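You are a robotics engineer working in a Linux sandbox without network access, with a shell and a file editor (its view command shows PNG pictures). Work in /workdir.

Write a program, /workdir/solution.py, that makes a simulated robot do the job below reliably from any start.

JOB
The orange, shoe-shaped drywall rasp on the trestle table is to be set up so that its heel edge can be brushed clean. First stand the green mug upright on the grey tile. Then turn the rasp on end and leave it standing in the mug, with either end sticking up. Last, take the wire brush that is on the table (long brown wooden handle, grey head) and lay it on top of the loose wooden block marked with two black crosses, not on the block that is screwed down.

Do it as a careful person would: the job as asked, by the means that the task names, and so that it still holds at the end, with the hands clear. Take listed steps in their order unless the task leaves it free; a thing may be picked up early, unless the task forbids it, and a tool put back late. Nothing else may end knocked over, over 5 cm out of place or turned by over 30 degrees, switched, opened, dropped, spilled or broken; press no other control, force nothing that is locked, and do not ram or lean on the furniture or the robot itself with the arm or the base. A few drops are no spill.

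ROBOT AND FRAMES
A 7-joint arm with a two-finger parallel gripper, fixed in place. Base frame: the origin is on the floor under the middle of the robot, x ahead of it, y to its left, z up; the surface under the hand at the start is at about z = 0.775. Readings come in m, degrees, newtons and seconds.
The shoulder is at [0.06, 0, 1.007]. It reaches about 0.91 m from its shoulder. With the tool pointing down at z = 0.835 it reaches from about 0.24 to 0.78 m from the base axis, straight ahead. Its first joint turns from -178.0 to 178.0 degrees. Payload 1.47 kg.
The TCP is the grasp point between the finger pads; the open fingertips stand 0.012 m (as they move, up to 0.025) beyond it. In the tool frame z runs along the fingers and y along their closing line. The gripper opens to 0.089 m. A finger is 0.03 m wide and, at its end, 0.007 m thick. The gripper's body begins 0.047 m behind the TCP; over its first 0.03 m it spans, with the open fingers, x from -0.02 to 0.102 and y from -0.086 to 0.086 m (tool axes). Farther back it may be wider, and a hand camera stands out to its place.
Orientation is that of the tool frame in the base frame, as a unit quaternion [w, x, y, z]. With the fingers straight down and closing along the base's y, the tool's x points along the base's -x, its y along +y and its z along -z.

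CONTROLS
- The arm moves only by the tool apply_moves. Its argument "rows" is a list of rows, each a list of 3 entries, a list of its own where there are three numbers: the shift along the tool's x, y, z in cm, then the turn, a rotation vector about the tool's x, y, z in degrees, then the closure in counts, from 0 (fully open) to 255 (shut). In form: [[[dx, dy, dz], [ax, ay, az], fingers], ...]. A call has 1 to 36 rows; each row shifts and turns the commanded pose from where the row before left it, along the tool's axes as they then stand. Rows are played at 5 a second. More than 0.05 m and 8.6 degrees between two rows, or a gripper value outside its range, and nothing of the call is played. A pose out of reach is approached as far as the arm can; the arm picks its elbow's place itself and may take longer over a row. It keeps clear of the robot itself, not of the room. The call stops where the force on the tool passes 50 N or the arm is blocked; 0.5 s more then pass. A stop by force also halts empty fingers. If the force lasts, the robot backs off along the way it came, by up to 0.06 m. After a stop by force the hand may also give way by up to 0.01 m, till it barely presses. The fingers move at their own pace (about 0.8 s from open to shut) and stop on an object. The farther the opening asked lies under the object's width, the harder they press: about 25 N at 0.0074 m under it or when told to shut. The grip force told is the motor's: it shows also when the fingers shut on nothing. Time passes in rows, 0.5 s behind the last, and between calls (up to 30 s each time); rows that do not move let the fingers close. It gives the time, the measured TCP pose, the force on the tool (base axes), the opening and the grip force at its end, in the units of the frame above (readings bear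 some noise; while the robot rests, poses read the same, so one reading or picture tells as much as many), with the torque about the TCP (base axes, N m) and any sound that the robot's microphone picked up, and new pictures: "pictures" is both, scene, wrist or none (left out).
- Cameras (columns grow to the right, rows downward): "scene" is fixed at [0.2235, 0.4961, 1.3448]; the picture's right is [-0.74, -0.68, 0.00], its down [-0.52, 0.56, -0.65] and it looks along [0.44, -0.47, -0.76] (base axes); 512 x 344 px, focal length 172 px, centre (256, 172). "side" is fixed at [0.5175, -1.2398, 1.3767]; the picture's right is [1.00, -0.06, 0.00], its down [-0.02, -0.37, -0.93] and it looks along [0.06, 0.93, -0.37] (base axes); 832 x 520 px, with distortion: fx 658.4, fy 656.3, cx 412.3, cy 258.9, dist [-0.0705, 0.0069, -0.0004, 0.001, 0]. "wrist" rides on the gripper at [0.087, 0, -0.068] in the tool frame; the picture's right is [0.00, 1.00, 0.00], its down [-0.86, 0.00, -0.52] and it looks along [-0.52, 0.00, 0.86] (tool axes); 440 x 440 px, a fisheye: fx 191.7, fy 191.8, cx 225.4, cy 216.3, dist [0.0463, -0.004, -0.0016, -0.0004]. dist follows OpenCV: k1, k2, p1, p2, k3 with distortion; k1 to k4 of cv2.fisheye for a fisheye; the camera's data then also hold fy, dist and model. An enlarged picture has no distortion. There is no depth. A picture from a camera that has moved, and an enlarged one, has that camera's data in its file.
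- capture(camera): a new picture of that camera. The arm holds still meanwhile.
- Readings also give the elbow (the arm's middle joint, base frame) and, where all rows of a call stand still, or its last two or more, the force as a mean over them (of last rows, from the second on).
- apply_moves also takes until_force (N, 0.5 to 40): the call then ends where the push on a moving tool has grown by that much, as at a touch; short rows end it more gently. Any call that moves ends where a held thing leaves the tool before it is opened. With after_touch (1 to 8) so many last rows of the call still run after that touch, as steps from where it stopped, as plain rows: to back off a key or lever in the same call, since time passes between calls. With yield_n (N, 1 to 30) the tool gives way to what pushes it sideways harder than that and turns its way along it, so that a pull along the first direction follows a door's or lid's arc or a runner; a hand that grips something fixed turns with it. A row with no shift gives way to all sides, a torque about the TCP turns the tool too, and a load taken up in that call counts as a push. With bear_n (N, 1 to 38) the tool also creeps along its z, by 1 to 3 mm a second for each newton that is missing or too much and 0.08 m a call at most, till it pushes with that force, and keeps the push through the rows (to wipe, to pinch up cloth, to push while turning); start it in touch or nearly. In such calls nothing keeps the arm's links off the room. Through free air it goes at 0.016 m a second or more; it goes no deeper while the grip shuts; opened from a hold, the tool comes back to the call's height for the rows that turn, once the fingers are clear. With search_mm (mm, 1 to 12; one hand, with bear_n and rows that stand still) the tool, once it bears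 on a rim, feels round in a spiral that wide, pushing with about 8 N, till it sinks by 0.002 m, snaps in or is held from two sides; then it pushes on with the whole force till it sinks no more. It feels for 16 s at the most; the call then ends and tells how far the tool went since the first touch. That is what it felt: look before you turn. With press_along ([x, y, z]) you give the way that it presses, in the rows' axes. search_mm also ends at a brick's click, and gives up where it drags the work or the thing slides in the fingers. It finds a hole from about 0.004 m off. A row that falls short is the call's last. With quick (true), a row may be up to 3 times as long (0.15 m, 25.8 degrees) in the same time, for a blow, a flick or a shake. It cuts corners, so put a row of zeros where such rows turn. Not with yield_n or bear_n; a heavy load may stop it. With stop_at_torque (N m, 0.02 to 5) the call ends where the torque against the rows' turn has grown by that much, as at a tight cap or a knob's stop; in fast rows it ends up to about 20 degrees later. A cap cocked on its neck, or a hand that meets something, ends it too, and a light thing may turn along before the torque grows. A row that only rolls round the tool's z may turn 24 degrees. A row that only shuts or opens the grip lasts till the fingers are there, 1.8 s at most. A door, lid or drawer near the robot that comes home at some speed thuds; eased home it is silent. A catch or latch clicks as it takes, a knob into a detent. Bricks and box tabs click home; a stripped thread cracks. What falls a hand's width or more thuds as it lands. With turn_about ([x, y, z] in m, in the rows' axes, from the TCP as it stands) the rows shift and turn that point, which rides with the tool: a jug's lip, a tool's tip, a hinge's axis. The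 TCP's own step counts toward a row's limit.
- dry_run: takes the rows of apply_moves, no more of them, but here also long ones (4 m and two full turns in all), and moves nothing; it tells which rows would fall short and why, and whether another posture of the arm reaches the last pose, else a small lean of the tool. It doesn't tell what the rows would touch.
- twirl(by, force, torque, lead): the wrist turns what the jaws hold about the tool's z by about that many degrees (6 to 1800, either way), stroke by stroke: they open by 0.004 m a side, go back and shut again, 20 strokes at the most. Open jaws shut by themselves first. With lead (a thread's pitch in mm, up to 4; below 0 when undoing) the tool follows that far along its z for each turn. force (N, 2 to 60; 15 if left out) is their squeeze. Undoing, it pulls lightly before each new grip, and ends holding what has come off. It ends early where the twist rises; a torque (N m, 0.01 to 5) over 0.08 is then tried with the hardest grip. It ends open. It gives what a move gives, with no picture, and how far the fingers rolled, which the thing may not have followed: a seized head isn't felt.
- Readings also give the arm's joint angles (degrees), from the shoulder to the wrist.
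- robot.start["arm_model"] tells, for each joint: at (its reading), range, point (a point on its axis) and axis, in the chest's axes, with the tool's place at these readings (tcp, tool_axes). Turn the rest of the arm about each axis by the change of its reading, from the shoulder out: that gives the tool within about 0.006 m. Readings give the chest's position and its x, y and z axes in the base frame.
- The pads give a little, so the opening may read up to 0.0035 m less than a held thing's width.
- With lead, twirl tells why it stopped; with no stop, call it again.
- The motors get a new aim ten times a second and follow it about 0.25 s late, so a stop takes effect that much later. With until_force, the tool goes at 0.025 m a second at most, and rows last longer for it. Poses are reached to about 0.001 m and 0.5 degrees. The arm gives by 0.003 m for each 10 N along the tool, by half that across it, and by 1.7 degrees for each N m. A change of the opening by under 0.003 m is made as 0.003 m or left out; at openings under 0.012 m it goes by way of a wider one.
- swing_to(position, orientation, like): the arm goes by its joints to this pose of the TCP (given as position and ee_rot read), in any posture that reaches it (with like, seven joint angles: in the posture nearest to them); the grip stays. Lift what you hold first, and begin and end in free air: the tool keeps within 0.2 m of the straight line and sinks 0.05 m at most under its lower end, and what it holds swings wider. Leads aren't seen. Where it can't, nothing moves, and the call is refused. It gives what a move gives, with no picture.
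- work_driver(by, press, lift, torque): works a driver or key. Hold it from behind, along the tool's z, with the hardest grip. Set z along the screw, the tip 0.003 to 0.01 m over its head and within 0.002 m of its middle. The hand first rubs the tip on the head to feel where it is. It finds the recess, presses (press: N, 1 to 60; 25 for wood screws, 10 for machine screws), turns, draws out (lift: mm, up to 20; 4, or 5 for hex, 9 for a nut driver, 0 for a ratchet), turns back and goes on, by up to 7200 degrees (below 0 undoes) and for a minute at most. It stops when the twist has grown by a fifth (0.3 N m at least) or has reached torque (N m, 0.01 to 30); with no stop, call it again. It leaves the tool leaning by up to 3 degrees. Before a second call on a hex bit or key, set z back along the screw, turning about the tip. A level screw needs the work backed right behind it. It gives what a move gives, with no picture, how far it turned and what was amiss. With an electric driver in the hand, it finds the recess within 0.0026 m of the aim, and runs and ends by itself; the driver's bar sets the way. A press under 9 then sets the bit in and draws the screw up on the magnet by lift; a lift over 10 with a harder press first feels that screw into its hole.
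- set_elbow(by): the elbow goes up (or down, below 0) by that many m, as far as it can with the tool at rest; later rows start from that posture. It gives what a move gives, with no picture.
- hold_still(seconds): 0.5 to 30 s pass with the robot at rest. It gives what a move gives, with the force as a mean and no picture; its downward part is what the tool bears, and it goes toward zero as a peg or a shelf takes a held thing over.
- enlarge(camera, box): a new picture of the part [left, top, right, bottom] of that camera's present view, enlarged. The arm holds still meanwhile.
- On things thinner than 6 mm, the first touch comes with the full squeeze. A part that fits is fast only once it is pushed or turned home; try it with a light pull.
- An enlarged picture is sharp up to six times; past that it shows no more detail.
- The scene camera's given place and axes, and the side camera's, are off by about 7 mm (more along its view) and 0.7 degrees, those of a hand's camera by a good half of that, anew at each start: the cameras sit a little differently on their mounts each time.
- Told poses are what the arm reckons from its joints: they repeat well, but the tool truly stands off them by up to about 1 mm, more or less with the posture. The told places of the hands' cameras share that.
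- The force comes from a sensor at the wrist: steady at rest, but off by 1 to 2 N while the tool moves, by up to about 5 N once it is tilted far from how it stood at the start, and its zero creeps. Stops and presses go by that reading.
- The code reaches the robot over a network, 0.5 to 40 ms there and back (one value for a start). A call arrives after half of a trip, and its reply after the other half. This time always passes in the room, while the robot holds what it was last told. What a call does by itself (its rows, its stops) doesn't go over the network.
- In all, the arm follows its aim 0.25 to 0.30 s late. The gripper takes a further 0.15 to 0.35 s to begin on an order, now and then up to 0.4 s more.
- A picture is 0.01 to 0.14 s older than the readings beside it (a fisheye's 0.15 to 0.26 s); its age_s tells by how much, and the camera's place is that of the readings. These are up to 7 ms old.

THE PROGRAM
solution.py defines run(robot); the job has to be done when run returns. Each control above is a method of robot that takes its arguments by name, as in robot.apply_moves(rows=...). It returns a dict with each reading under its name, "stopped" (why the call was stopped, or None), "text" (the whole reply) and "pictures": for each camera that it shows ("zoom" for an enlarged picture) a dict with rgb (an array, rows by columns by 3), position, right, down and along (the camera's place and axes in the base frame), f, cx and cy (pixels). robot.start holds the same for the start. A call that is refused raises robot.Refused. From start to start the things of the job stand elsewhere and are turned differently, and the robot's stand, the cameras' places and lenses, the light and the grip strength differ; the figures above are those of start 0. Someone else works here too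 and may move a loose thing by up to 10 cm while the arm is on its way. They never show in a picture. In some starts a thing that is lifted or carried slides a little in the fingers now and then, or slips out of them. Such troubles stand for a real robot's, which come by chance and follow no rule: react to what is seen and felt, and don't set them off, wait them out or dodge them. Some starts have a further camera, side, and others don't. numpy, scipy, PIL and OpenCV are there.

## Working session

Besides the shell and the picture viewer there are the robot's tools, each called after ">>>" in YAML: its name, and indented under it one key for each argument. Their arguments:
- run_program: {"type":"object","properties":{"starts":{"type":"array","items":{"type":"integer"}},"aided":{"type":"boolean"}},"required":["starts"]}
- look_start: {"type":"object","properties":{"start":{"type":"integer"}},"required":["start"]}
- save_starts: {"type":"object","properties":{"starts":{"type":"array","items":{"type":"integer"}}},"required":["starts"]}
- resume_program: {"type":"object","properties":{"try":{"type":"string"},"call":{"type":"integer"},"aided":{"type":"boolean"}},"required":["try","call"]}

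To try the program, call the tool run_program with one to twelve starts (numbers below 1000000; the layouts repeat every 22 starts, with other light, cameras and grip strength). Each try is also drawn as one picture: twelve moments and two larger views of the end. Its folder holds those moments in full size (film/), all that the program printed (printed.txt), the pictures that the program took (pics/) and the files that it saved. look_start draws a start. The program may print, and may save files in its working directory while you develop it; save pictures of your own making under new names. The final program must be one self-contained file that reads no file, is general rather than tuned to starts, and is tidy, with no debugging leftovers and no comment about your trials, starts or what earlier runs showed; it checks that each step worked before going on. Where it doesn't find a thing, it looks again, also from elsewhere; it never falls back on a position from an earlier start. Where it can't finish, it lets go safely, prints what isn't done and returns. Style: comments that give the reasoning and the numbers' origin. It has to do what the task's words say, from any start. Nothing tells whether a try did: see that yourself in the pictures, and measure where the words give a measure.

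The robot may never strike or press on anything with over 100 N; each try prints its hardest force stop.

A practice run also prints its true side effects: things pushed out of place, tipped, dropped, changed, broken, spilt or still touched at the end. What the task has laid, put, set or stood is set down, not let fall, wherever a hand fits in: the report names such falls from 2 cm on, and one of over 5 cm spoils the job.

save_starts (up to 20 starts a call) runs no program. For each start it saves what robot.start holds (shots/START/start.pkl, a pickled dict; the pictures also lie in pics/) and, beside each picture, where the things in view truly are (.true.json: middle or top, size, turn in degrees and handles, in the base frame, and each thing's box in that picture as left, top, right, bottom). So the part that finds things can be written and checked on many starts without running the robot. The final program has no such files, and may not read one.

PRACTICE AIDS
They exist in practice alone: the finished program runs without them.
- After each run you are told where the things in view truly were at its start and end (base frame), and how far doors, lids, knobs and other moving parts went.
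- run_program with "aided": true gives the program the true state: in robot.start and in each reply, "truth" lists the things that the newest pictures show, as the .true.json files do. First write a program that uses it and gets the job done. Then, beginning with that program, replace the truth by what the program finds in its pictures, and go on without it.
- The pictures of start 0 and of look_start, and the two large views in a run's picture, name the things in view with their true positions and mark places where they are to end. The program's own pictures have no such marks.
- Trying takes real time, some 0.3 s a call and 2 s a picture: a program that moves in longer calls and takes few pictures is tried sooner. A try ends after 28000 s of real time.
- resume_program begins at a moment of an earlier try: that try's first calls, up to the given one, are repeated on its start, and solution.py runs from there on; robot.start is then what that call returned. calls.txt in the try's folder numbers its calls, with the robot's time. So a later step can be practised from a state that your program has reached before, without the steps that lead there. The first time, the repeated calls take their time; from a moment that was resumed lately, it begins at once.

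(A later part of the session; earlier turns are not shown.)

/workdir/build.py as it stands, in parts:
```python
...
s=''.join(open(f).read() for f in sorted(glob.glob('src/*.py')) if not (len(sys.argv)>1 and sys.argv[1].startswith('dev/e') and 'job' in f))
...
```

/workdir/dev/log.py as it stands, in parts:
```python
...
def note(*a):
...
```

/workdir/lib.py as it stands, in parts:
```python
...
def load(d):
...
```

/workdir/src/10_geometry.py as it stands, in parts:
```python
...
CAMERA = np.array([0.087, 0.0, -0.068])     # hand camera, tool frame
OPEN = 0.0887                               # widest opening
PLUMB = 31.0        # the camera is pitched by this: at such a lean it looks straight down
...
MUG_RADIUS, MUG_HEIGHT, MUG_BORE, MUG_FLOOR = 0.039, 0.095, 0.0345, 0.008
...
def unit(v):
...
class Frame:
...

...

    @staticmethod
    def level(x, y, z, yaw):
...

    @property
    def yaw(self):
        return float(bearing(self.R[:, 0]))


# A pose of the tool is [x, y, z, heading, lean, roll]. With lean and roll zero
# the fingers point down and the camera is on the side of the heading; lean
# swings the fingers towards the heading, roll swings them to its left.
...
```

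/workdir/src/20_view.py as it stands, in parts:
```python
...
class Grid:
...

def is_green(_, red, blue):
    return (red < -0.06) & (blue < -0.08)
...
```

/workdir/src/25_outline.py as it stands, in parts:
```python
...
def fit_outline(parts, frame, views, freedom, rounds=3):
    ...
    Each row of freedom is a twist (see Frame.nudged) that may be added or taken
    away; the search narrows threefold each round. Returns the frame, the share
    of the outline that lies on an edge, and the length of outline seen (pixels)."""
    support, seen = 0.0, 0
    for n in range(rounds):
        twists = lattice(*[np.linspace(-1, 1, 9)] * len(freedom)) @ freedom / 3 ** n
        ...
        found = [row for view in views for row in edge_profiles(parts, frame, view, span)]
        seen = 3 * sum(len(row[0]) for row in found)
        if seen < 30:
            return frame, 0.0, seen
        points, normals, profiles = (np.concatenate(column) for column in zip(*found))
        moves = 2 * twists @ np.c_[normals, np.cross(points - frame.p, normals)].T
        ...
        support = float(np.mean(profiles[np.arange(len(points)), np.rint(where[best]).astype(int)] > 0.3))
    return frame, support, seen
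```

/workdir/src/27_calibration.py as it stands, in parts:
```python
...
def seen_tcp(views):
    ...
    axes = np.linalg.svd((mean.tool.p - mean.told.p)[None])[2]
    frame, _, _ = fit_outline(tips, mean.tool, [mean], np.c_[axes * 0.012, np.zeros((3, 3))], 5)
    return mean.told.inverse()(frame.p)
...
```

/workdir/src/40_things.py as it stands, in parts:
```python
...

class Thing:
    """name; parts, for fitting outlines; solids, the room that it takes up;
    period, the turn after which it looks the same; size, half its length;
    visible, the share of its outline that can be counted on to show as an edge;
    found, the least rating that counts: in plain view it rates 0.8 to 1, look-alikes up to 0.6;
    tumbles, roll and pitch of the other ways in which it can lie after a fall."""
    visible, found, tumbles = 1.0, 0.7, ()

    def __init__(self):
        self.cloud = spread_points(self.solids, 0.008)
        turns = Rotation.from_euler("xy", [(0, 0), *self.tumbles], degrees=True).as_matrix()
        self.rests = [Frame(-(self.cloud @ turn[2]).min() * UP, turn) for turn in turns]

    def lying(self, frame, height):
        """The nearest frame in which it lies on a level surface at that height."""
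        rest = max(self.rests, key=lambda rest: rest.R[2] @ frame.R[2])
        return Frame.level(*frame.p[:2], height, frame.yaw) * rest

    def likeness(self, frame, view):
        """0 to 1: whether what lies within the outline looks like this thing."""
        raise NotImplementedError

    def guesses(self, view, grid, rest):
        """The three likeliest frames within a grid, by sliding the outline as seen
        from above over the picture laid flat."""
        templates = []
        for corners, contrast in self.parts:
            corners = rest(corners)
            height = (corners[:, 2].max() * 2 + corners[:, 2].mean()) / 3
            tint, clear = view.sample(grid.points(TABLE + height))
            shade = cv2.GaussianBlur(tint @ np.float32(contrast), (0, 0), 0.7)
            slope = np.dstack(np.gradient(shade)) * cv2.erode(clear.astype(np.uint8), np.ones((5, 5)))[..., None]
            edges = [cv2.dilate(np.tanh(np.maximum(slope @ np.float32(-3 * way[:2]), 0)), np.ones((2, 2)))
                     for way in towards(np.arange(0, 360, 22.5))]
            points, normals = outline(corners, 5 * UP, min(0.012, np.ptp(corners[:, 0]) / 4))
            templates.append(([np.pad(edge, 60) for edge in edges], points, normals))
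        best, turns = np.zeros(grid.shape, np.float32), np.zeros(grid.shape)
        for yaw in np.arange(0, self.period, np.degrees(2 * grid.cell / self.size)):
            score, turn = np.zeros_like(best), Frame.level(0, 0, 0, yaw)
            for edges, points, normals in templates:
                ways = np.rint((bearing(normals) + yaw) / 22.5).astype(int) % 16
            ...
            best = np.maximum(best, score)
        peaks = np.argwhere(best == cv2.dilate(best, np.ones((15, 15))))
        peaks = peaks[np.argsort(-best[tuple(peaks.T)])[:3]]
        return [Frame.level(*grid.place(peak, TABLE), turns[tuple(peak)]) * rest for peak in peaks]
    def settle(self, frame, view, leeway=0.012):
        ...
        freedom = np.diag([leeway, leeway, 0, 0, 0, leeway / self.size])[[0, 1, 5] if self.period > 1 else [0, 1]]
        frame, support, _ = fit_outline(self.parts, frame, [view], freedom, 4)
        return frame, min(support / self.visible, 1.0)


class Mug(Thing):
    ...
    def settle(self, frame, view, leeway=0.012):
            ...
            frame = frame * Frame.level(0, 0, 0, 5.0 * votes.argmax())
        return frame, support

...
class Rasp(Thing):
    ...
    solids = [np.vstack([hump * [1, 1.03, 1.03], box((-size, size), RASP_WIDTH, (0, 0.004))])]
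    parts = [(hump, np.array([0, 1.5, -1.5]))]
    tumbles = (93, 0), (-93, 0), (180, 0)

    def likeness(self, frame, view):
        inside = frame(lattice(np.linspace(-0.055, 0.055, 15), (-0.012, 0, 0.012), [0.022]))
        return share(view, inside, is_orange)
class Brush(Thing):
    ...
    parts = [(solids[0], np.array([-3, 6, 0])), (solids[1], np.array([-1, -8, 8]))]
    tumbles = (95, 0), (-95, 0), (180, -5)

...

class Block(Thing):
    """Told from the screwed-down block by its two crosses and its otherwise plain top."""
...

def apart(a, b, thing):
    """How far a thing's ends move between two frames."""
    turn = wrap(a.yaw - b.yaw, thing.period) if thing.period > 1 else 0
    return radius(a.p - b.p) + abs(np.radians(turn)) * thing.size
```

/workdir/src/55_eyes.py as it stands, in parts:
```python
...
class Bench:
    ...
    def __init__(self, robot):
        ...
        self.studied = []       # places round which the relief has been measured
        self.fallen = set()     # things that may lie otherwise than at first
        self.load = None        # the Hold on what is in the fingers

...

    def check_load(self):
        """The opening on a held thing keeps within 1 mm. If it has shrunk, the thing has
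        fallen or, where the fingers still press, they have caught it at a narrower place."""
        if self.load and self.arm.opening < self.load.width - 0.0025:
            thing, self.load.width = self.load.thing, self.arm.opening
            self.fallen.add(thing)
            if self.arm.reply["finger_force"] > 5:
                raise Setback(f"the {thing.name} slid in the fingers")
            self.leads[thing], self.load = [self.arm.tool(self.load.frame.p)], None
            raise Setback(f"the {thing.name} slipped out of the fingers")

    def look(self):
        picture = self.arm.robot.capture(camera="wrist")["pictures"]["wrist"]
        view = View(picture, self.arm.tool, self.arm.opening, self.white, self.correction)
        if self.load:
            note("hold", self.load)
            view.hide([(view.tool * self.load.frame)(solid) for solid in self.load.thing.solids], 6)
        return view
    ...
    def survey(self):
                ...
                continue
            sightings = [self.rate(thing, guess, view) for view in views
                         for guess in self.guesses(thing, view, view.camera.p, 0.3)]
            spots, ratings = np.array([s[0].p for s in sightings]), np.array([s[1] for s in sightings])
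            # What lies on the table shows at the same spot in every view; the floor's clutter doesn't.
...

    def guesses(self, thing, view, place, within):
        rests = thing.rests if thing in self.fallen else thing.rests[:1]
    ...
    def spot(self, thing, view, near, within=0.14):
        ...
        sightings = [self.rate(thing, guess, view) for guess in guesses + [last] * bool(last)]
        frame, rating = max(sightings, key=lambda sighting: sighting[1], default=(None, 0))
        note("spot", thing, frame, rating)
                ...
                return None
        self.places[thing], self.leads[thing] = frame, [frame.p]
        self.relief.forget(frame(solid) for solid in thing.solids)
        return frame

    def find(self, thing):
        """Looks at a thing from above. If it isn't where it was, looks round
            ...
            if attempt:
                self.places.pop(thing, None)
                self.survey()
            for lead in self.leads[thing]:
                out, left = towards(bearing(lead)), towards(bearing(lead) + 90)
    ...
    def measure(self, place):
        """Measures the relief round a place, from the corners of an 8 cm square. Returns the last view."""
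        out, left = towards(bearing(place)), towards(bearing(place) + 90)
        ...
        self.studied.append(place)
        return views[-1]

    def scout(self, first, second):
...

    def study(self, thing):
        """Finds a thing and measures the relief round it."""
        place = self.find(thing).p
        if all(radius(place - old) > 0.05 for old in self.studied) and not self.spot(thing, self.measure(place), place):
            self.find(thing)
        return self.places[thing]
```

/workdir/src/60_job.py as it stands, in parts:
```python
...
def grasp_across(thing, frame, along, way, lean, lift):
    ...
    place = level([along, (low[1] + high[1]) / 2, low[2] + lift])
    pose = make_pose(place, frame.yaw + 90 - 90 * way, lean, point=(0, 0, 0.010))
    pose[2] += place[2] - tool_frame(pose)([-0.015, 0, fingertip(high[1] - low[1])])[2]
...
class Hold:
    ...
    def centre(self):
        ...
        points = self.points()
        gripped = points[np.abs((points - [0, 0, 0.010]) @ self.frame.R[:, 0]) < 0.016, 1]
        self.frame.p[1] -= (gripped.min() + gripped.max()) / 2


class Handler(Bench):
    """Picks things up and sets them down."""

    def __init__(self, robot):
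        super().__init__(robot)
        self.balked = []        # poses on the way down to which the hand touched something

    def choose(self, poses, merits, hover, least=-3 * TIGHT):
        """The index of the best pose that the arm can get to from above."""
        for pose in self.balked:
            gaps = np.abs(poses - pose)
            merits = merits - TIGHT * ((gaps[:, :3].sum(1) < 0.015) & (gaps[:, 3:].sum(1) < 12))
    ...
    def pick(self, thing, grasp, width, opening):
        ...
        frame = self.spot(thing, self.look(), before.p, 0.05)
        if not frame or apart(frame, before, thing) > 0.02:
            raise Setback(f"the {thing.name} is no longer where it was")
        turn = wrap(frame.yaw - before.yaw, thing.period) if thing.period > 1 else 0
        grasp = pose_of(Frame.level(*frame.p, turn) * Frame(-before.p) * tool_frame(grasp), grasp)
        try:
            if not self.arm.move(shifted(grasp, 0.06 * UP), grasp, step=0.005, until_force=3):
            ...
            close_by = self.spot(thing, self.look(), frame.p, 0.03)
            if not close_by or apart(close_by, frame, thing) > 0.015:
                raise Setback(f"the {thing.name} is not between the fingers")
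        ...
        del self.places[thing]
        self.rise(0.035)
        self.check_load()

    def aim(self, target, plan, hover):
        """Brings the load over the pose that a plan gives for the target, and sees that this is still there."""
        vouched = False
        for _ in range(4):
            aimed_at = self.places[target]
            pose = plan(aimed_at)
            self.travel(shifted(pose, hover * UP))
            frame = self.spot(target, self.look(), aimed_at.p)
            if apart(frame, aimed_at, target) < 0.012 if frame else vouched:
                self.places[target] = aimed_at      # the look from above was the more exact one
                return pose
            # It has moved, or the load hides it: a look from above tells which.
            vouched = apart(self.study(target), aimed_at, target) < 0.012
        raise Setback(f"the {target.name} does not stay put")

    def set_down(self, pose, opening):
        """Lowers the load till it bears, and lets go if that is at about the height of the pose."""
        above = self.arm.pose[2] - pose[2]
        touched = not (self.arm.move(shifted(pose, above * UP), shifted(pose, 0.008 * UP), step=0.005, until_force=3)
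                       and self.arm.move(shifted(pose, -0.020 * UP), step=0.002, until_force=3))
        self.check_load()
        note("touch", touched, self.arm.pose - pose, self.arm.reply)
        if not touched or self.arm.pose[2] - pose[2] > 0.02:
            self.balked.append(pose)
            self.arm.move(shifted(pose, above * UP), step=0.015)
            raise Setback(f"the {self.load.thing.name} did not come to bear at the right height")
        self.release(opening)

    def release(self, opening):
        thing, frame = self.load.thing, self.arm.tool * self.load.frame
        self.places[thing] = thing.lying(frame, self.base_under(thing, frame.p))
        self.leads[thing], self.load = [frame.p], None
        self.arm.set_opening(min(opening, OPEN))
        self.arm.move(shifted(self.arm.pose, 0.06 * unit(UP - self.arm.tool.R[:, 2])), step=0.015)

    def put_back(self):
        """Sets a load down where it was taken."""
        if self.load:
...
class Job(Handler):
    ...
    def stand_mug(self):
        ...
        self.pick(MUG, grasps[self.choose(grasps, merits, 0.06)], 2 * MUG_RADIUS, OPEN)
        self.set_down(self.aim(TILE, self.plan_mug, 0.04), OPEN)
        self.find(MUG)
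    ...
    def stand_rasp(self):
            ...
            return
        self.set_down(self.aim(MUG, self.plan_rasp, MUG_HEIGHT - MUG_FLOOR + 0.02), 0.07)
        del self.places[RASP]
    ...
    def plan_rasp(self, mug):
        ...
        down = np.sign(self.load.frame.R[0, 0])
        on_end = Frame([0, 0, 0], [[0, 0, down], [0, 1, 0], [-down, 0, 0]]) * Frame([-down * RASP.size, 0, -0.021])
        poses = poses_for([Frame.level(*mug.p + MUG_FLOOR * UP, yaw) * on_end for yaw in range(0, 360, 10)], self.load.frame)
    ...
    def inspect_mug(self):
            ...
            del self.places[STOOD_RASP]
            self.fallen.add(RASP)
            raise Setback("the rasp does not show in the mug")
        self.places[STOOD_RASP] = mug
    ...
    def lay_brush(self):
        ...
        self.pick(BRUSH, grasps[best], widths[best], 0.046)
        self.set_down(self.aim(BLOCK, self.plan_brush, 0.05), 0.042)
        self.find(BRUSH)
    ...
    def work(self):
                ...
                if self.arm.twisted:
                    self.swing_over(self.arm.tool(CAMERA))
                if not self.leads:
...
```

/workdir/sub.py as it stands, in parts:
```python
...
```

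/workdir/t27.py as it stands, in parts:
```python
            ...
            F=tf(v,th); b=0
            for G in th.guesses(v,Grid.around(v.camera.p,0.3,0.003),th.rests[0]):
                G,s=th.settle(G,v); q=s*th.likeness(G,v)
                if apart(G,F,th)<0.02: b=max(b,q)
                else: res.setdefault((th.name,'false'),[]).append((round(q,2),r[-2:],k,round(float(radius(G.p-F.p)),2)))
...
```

```bash
cd /workdir && cp -r src src_013 && python3 - <<'EOF'
from sub import sub
sub('src/40_things.py',[
(('class Thing:','    def guesses(self'),
'''class Thing:
    """What is known of a thing's shape and looks.

    name; parts, for fitting outlines; solids, the room that it takes up; size, half its length;
    period, the turn after which it looks the same when upright;
    visible, the share of its outline that can be counted on to show as an edge;
    found, the least rating that counts: in plain view it rates 0.8 to 1, look-alikes up to 0.6;
    tumbles, roll and pitch of the other ways in which it can lie after a fall;
    underside, the part that hides the others when it lies upside down."""
    visible, found, tumbles, underside = 1.0, 0.7, (), None

    def __init__(self):
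        self.cloud = spread_points(self.solids, 0.008)
        turns = Rotation.from_euler("xy", [(0, 0), *self.tumbles], degrees=True).as_matrix()
        self.rests = [Frame(-(self.cloud @ turn[2]).min() * UP, turn) for turn in turns]

    def rest_of(self, frame):
        return max(self.rests, key=lambda rest: rest.R[2] @ frame.R[2])

    def lying(self, frame, height):
        """The nearest frame in which it lies on a level surface at that height."""
        return Frame.level(*frame.p[:2], height, frame.yaw) * self.rest_of(frame)

    def period_of(self, frame):
        return self.period if frame.R[2, 2] > 0.9 else 360

    def turn(self, before, after):
        """By how much it has turned between two frames, as far as that matters."""
        return wrap(after.yaw - before.yaw, self.period_of(after)) if self.period > 1 else 0

    def apart(self, a, b):
        """How far its ends move between two frames."""
        return radius(a.p - b.p) + abs(np.radians(self.turn(a, b))) * self.size

    def belly_up(self, frame, eye):
        return self.underside is not None and unit(frame.inverse()(eye))[2] < -0.5

    def parts_seen(self, frame, eye):
        return [self.underside] if self.belly_up(frame, eye) else self.parts

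    def likeness(self, frame, view):
        """0 to 1: whether what lies within the outline looks like this thing."""
        raise NotImplementedError

'''),
('for corners, contrast in self.parts:','for corners, contrast in self.parts_seen(rest, UP):'),
('np.arange(0, self.period, np.degrees','np.arange(0, self.period_of(rest), np.degrees'),
('''        frame, support, _ = fit_outline(self.parts, frame, [view], freedom, 4)
        return frame, min(support / self.visible, 1.0)
''','''        frame, support = fit_outline(self.parts_seen(frame, view.camera.p), frame, [view], freedom, 4)
        return frame, min(support / self.visible, 1.0)

    def prop_up(self, frame, views):
        """Fits height and slope too, which takes several views: a fallen thing may lie
        on something. Returns the frame and its rating."""
        eye = np.mean([view.camera.p for view in views], axis=0)
        parts, sight = self.parts_seen(frame, eye), unit(eye - frame.p)
        slide = np.diag([0.004, 0.004, 0, 0, 0, 0.004 / self.size])[[0, 1, 5]]
        lift = 0.02 * np.array([[*sight, 0, 0, 0], [0, 0, 0, *np.cross(sight, frame.R[:, 0]) / self.size]])
        flat, support = fit_outline(parts, frame, views, slide)
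        frame, share_on_edge = flat, support
        for freedom in (lift, slide, lift, slide):
            frame, share_on_edge = fit_outline(parts, frame, views, freedom)
        rises = (frame(self.cloud) - flat(self.cloud))[:, 2]
        # Heights come out true to about 3 mm. Nothing sinks into the table.
        if rises.max() < 0.005 or rises.min() < -0.005:
            frame, share_on_edge = flat, support
        note("prop", self, frame, support, share_on_edge, rises.min(), rises.max(), np.mean([self.likeness(frame, view) for view in views]))
        return frame, share_on_edge * np.mean([self.likeness(frame, view) for view in views])
'''),
('''    parts = [(hump, np.array([0, 1.5, -1.5]))]
    tumbles = (93, 0), (-93, 0), (180, 0)

    def likeness(self, frame, view):
''','''    parts = [(hump, np.array([0, 3, 0]))]
    tumbles = (93, 0), (180, 14)
    underside = box((-size, size), RASP_WIDTH, (0, 0.003)), np.array([-2, -3, 0])

    def likeness(self, frame, view):
        if self.belly_up(frame, view.camera.p):
            return share(view, frame(lattice(np.linspace(-0.06, 0.06, 15), (-0.014, 0, 0.014), [0])), is_grey)
'''),
(('''    tumbles = (95, 0), (-95, 0), (180, -5)''','class Block'),
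'''    tumbles = (97, 0), (-97, 0), (180, -5)
    underside = parts[0]

    def likeness(self, frame, view):
        tail = lattice(np.linspace(-0.12, 0, 20), (-0.003, 0.003), [0.007])
        head = lattice(np.linspace(0.035, 0.11, 20), (-0.003, 0.003), [0.020])
        if self.belly_up(frame, view.camera.p):
            return share(view, frame(tail), is_brown) * share(view, frame(tail * [-1, 1, 1]), is_brown)
        return share(view, frame(tail), is_brown) * share(view, frame(head), is_grey)


'''),
(('''

def apart(a, b, thing):''',None),''),
])
sub('src/20_view.py',[('''def is_green(''','''def is_grey(_, red, blue):
    return (abs(red) < 0.09) & (abs(blue) < 0.11)


def is_brown(_, red, blue):
    return (abs(red - 0.22) < 0.12) & (abs(blue + 0.18) < 0.14)


def is_green(''')])
sub('src/25_outline.py',[
('''Returns the frame, the share
    of the outline that lies on an edge, and the length of outline seen (pixels)."""
    support, seen = 0.0, 0
''','''Returns the frame and the
    share of the outline that lies on an edge."""
    support = 0.0
'''),
('''        seen = 3 * sum(len(row[0]) for row in found)
        if seen < 30:
            return frame, 0.0, seen
''','''        if sum(len(row[0]) for row in found) < 10:
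            return frame, 0.0
'''),
('    return frame, support, seen','    return frame, support')])
sub('src/27_calibration.py',[('frame, _, _ = fit_outline','frame, _ = fit_outline')])
sub('src/50_arm.py',[('''    @property
    def twisted(self):''','''    @property
    def empty(self):
        """Whether the fingers have come to the opening asked, with nothing in their way."""
        return self.opening < OPEN * (1 - self.closure / 255) + 0.003

    @property
    def twisted(self):''')])
sub('src/55_eyes.py',[
('''        self.fallen = set()     # things that may lie otherwise than at first
''','''        self.rests = {thing: thing.rests[:1] for thing in THINGS}      # the ways in which it may lie
'''),
(('    def check_load(self):','    @staticmethod'),
'''    def check_load(self):
        if self.load and self.arm.empty:
            thing, place = self.load.thing, self.arm.tool(self.load.frame.p)
            self.leads[thing], self.rests[thing], self.load = [place], thing.rests, None
            raise Setback(f"the {thing.name} slipped out of the fingers")

    def look(self):
        """A new view. It tells how a load sits in the fingers; what the load hides is left out."""
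        picture = self.arm.robot.capture(camera="wrist")["pictures"]["wrist"]
        view = View(picture, self.arm.tool, self.arm.opening, self.white, self.correction)
        if self.load:
            self.load.refit(view)
            note("hold", self.load)
            view.hide([(view.tool * self.load.frame)(solid) for solid in self.load.thing.solids], 6)
        return view

'''),
(('    def guesses(self, thing, view, place, within):','        frame, rating = max(sightings'),
'''    def sightings(self, thing, view, place, within):
        """Frames near a place in which a view may show a thing, each with its rating (0 to 1)."""
        grid = Grid.around(place, within + thing.size, 0.003)
        guesses = [guess for rest in self.rests[thing] for guess in thing.guesses(view, grid, rest)]
        return [thing.rate(thing.lying(guess, self.base_under(thing, guess.p)), view)
                for guess in guesses if radius(guess.p - place) < within]

    def settle_on(self, thing, frame):
        self.places[thing], self.leads[thing] = frame, [frame.p]
        self.relief.forget(frame(solid) for solid in thing.solids)
        return frame

    def spot(self, thing, view, near, within=0.14):
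        """Finds a thing near a place in one view and notes it; None if it isn't to be seen."""
        last, sightings = self.places.get(thing), self.sightings(thing, view, near, within)
        if last:
            # Where it is still there, the last frame has the better of a new guess: it may hold a slope.
            sightings = [s for s in sightings if thing.apart(last, s[0]) > 0.01] + [thing.rate(last, view)]
'''),
('''        self.places[thing], self.leads[thing] = frame, [frame.p]
        self.relief.forget(frame(solid) for solid in thing.solids)
        return frame

    def find(''','''        return self.settle_on(thing, frame)

    def find('''),
('''            sightings = [self.rate(thing, guess, view) for view in views
                         for guess in self.guesses(thing, view, view.camera.p, 0.3)]
''','''            sightings = [s for view in views for s in self.sightings(thing, view, view.camera.p, 0.32 - thing.size / 2)]
'''),
('''                self.places.pop(thing, None)
''','''                self.places.pop(thing, None)
                self.rests[thing] = thing.rests
'''),
('''from the corners of an 8 cm square. Returns the last view."""''','''from the corners of an 8 cm square. Returns the views."""'''),
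('        return views[-1]\n','        return views\n'),
(('    def study(self, thing):',None),
'''    def study(self, thing):
        """Finds a thing and measures the relief round it and, after a fall, how it lies."""
        place, fallen = self.find(thing).p, len(self.rests[thing]) > 1
        if fallen or all(radius(place - old) > 0.05 for old in self.studied):
            views = self.measure(place)
            ways = [thing.prop_up(frame, views) for frame, rating in self.sightings(thing, views[-1], place, 0.08)
                    if fallen and rating > 0.3]
            if ways:
                frame = self.settle_on(thing, max(ways, key=lambda way: way[1])[0])
                self.rests[thing] = [thing.rest_of(frame)]
                note("spot", thing, frame, "propped")
            elif not self.spot(thing, views[-1], place):
                self.find(thing)
        return self.places[thing]
'''),
])
sub('src/40_things.py',[('''    def prop_up(self''','''    def rate(self, frame, view):
        """A guess fitted to a view, and its rating (0 to 1)."""
        frame, support = self.settle(frame, view)
        return frame, support * self.likeness(frame, view)

    def prop_up(self''')])
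sub('src/60_job.py',[
('''        self.frame.p[1] -= (gripped.min() + gripped.max()) / 2
''','''        self.frame.p[1] -= (gripped.min() + gripped.max()) / 2

    def refit(self, view):
        """Follows the rasp as it sags about the pads or slides along, to about 2 mm at its tip.
        For the other things a few millimetres don't matter."""
        if self.thing is RASP:
            frame, across = view.tool * self.frame, view.tool.R[:, 1]
            freedom = np.array([0.15 * np.r_[np.cross(across, frame.p - view.tool(PAD)), across],
                                np.r_[0.015 * frame.R[:, 0], 0, 0, 0], np.r_[0.002 * across, 0, 0, 0]])
            frame, support = fit_outline(RASP.parts_seen(frame, view.camera.p), frame, [view], freedom, 5)
            note("refit", support, np.round(((view.tool.inverse() * frame)([np.sign(self.frame.R[0,0])*0.07,0,0.015])-self.frame([np.sign(self.frame.R[0,0])*0.07,0,0.015]))@self.frame.R*1000,1))
            if support > 0.7:
                self.frame = view.tool.inverse() * frame
'''),
('(points - [0, 0, 0.010])','(points - PAD)'),
('point=(0, 0, 0.010))','point=PAD)'),
('''        if not frame or apart(frame, before, thing) > 0.02:
            raise Setback(f"the {thing.name} is no longer where it was")
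        turn = wrap(frame.yaw - before.yaw, thing.period) if thing.period > 1 else 0
        grasp = pose_of(Frame.level(*frame.p, turn) * Frame(-before.p) * tool_frame(grasp), grasp)
''','''        if not frame or thing.apart(before, frame) > 0.02:
            raise Setback(f"the {thing.name} is no longer where it was")
        grasp = pose_of(Frame.level(*frame.p, thing.turn(before, frame)) * Frame(-before.p) * tool_frame(grasp), grasp)
'''),
('apart(close_by, frame, thing) > 0.015','thing.apart(frame, close_by) > 0.015'),
(('''        self.rise(0.035)
        self.check_load()''','    def release('),
'''        self.rise(0.035)
        self.check_load()
        if self.arm.opening < self.load.width - 0.0025:     # a firm hold keeps within 1 mm
            self.rests[thing] = thing.rests
            raise Setback(f"the {thing.name} hangs by a corner")

    def deliver(self, target, plan, hover, opening):
        """Brings the load over the pose that a plan gives for the target, sees that
        the target is still there and how the load now sits, and sets it down."""
        vouched = False
        for _ in range(5):
            aimed_at, held = self.places[target], self.load.frame
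            pose = plan(aimed_at)
            self.travel(shifted(pose, hover * UP))
            frame = self.spot(target, self.look(), aimed_at.p)
            if target.apart(aimed_at, frame) < 0.012 if frame else vouched:
                if self.set_down(pose_of(tool_frame(pose) * held * self.load.frame.inverse(), pose), opening):
                    return
                self.balked.append(pose)
            else:
                # It has moved, or it is out of sight from here: a look from above tells which.
                vouched = target.apart(aimed_at, self.study(target)) < 0.012
        raise Setback(f"the {self.load.thing.name} could not be set down at the {target.name}")

    def set_down(self, pose, opening):
        """Lowers the load till it bears. If that is at about the height of
        the pose, lets go; if not, rises again and returns False."""
        over = np.r_[pose[:2], self.arm.pose[2], pose[3:]]
        touched = not (self.arm.move(over, shifted(pose, 0.008 * UP), step=0.005, until_force=3)
                       and self.arm.move(shifted(pose, -0.020 * UP), step=0.002, until_force=3))
        self.check_load()
        note("touch", touched, self.arm.pose - pose, self.arm.reply)
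        if touched and self.arm.pose[2] - pose[2] < 0.02:
            self.release(opening)
            return True
        note("PRINT no bearing")
        self.arm.move(over, step=0.015)
        return False

'''),
('self.set_down(self.aim(TILE, self.plan_mug, 0.04), OPEN)','self.deliver(TILE, self.plan_mug, 0.04, OPEN)'),
('self.set_down(self.aim(MUG, self.plan_rasp, MUG_HEIGHT - MUG_FLOOR + 0.02), 0.07)','self.deliver(MUG, self.plan_rasp, MUG_HEIGHT - MUG_FLOOR + 0.025, 0.07)'),
('self.set_down(self.aim(BLOCK, self.plan_brush, 0.05), 0.042)','self.deliver(BLOCK, self.plan_brush, 0.05, 0.042)'),
('Frame([-down * RASP.size, 0, -0.021])','Frame([-down * RASP.size, 0, -0.019])'),
('''            self.fallen.add(RASP)
''','''            self.rests[RASP] = RASP.rests
'''),
('''                    self.swing_over(self.arm.tool(CAMERA))''','''                    self.swing_over(0.6 * towards(bearing(self.arm.pose)))'''),
])
sub('src/10_geometry.py',[('OPEN = 0.0887','PAD = np.array([0.0, 0.0, 0.010])           # middle of the pads, as they stand on a narrow thing\nOPEN = 0.0887')])
EOF
grep -n "apart(\|fallen\|PLUMB\|self.rate\|self.guesses" src/*.py; python3 build.py dev/log.py
sed -i 's/if apart(G,F,th)/if th.apart(G,F)/' t27.py; time python3 t27.py 013_start11 013_start12 013_start15 013_start19 013_start20 013_start22
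```

```text
src/10_geometry.py:20:PLUMB = 31.0        # the camera is pitched by this: at such a lean it looks straight down
src/40_things.py:50:    def apart(self, a, b):
src/40_things.py:104:        """Fits height and slope too, which takes several views: a fallen thing may lie
src/55_eyes.py:159:            sightings = [s for s in sightings if thing.apart(last, s[0]) > 0.01] + [thing.rate(last, view)]
src/55_eyes.py:206:        place, fallen = self.find(thing).p, len(self.rests[thing]) > 1
src/55_eyes.py:207:        if fallen or all(radius(place - old) > 0.05 for old in self.studied):
src/55_eyes.py:210:                    if fallen and rating > 0.3]
src/60_job.py:114:        if not frame or thing.apart(before, frame) > 0.02:
src/60_job.py:122:            if not close_by or thing.apart(frame, close_by) > 0.015:
src/60_job.py:152:            if target.apart(aimed_at, frame) < 0.012 if frame else vouched:
src/60_job.py:158:                vouched = target.apart(aimed_at, self.study(target)) < 0.012
1555 lines
mug true [0.93 1.   1.   1.   1.   1.   1.   1.  ] med 1.0 false [(0.81, '22', 12, 0.07), (0.79, '12', 12, 0.07), (0.72, '20', 13, 0.78), (0.71, '22', 11, 0.02)]
tile true [0.97 1.   1.   1.   1.   1.   1.   1.  ] med 1.0 false [(0.77, '11', 1, 0.53), (0.76, '19', 7, 0.58), (0.69, '20', 13, 0.55), (0.67, '12', 10, 0.74)]
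rasp true [1. 1. 1. 1. 1. 1. 1. 1.] med 1.0 false [(0.35, '12', 2, 0.05), (0.33, '20', 6, 0.06), (0.22, '20', 10, 0.08), (0.18, '11', 10, 0.08)]
brush true [0.39 0.83 0.87 0.87 0.88 0.89 0.9  0.91] med 0.9 false [(0.57, '20', 6, 0.58), (0.57, '20', 2, 0.2), (0.54, '12', 2, 0.47), (0.52, '19', 8, 0.16)]
marked block true [0.82 0.84 0.86 0.88 0.91 0.91 0.91] med 0.88 false [(0.41, '19', 12, 0.58), (0.34, '22', 12, 0.58), (0.32, '12', 12, 0.54), (0.28, '22', 14, 0.5)]
real	0m46.556s
user	0m46.180s
sys	0m0.449s
```

```bash
cd /workdir && python3 - <<'EOF'
from sub import sub
sub('src/40_things.py',[
('''    def guesses(self, view, grid, rest):
        """The three likeliest frames within a grid, by sliding the outline as seen
        from above over the picture laid flat."""
        templates = []
''','''    def guesses(self, view, place, within, rest):
        """The three likeliest frames near a place, by sliding the outline as seen
        from above over the picture laid flat."""
        grid, templates = Grid.around(place, within + self.size + 0.01, 0.003), []
'''),
('''        peaks = np.argwhere(best == cv2.dilate(best, np.ones((15, 15))))
''','''        peaks = np.argwhere((best == cv2.dilate(best, np.ones((15, 15)))) & (radius(grid.points(0) - place) < within))
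''')])
sub('src/55_eyes.py',[
(('        grid = Grid.around(place, within + thing.size, 0.003)','    def settle_on'),
'''        return [thing.rate(thing.lying(guess, self.base_under(thing, guess.p)), view)
                for rest in self.rests[thing] for guess in thing.guesses(view, place, within, rest)]

'''),
('view.camera.p, 0.32 - thing.size / 2)','view.camera.p, 0.28)'),
('''            ways = [thing.prop_up(frame, views) for frame, rating in self.sightings(thing, views[-1], place, 0.08)
                    if fallen and rating > 0.3]
''','''            sightings = self.sightings(thing, views[-1], place, 0.08) if fallen else []
            ways = [thing.prop_up(frame, views) for frame, rating in sightings if rating > 0.3]
'''),
])
sub('src/10_geometry.py',[('PLUMB = 31.0        # the camera is pitched by this: at such a lean it looks straight down\n','')])
sub('t27.py',[('Grid.around(v.camera.p,0.3,0.003),th.rests[0]','v.camera.p,0.28,th.rests[0]')])
EOF
cat > dev/drop.py <<'EOF'
# ---- practice only: drop things on purpose to try the recovery
DROP={'rasp','brush'}
_pick=Handler.pick
def _p(self,thing,grasp,width,opening):
    _pick(self,thing,grasp,width,opening)
    if thing.name in DROP:
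        DROP.discard(thing.name)
        g=np.random.default_rng(int(abs(self.arm.pose[0])*1e7)%100000)
        to=self.places[{RASP:MUG,BRUSH:BLOCK,MUG:TILE}[thing]].p
        p=self.arm.pose.copy(); p[:2]+=unit((to-p[:3])[:2])*g.uniform(0.02,0.09); p[2]+=g.uniform(0.03,0.06)
        p[5]+=g.choice([-1,1])*g.uniform(20,60)*(0.4 if thing is MUG else 1); p[4]-=g.uniform(0,25)
        self.arm.move(shifted(self.arm.pose,(p[2]-self.arm.pose[2])*UP),p)
        note('PRINT dropping',thing,self.arm.pose)
        c=self.arm.closure; self.arm.set_opening(OPEN); self.arm.robot.hold_still(seconds=1.0); self.arm.set_opening(OPEN*(1-c/255))
        self.check_load()
Handler.pick=_p
EOF
python3 build.py dev/log.py dev/drop.py
```

```text
1570 lines
```

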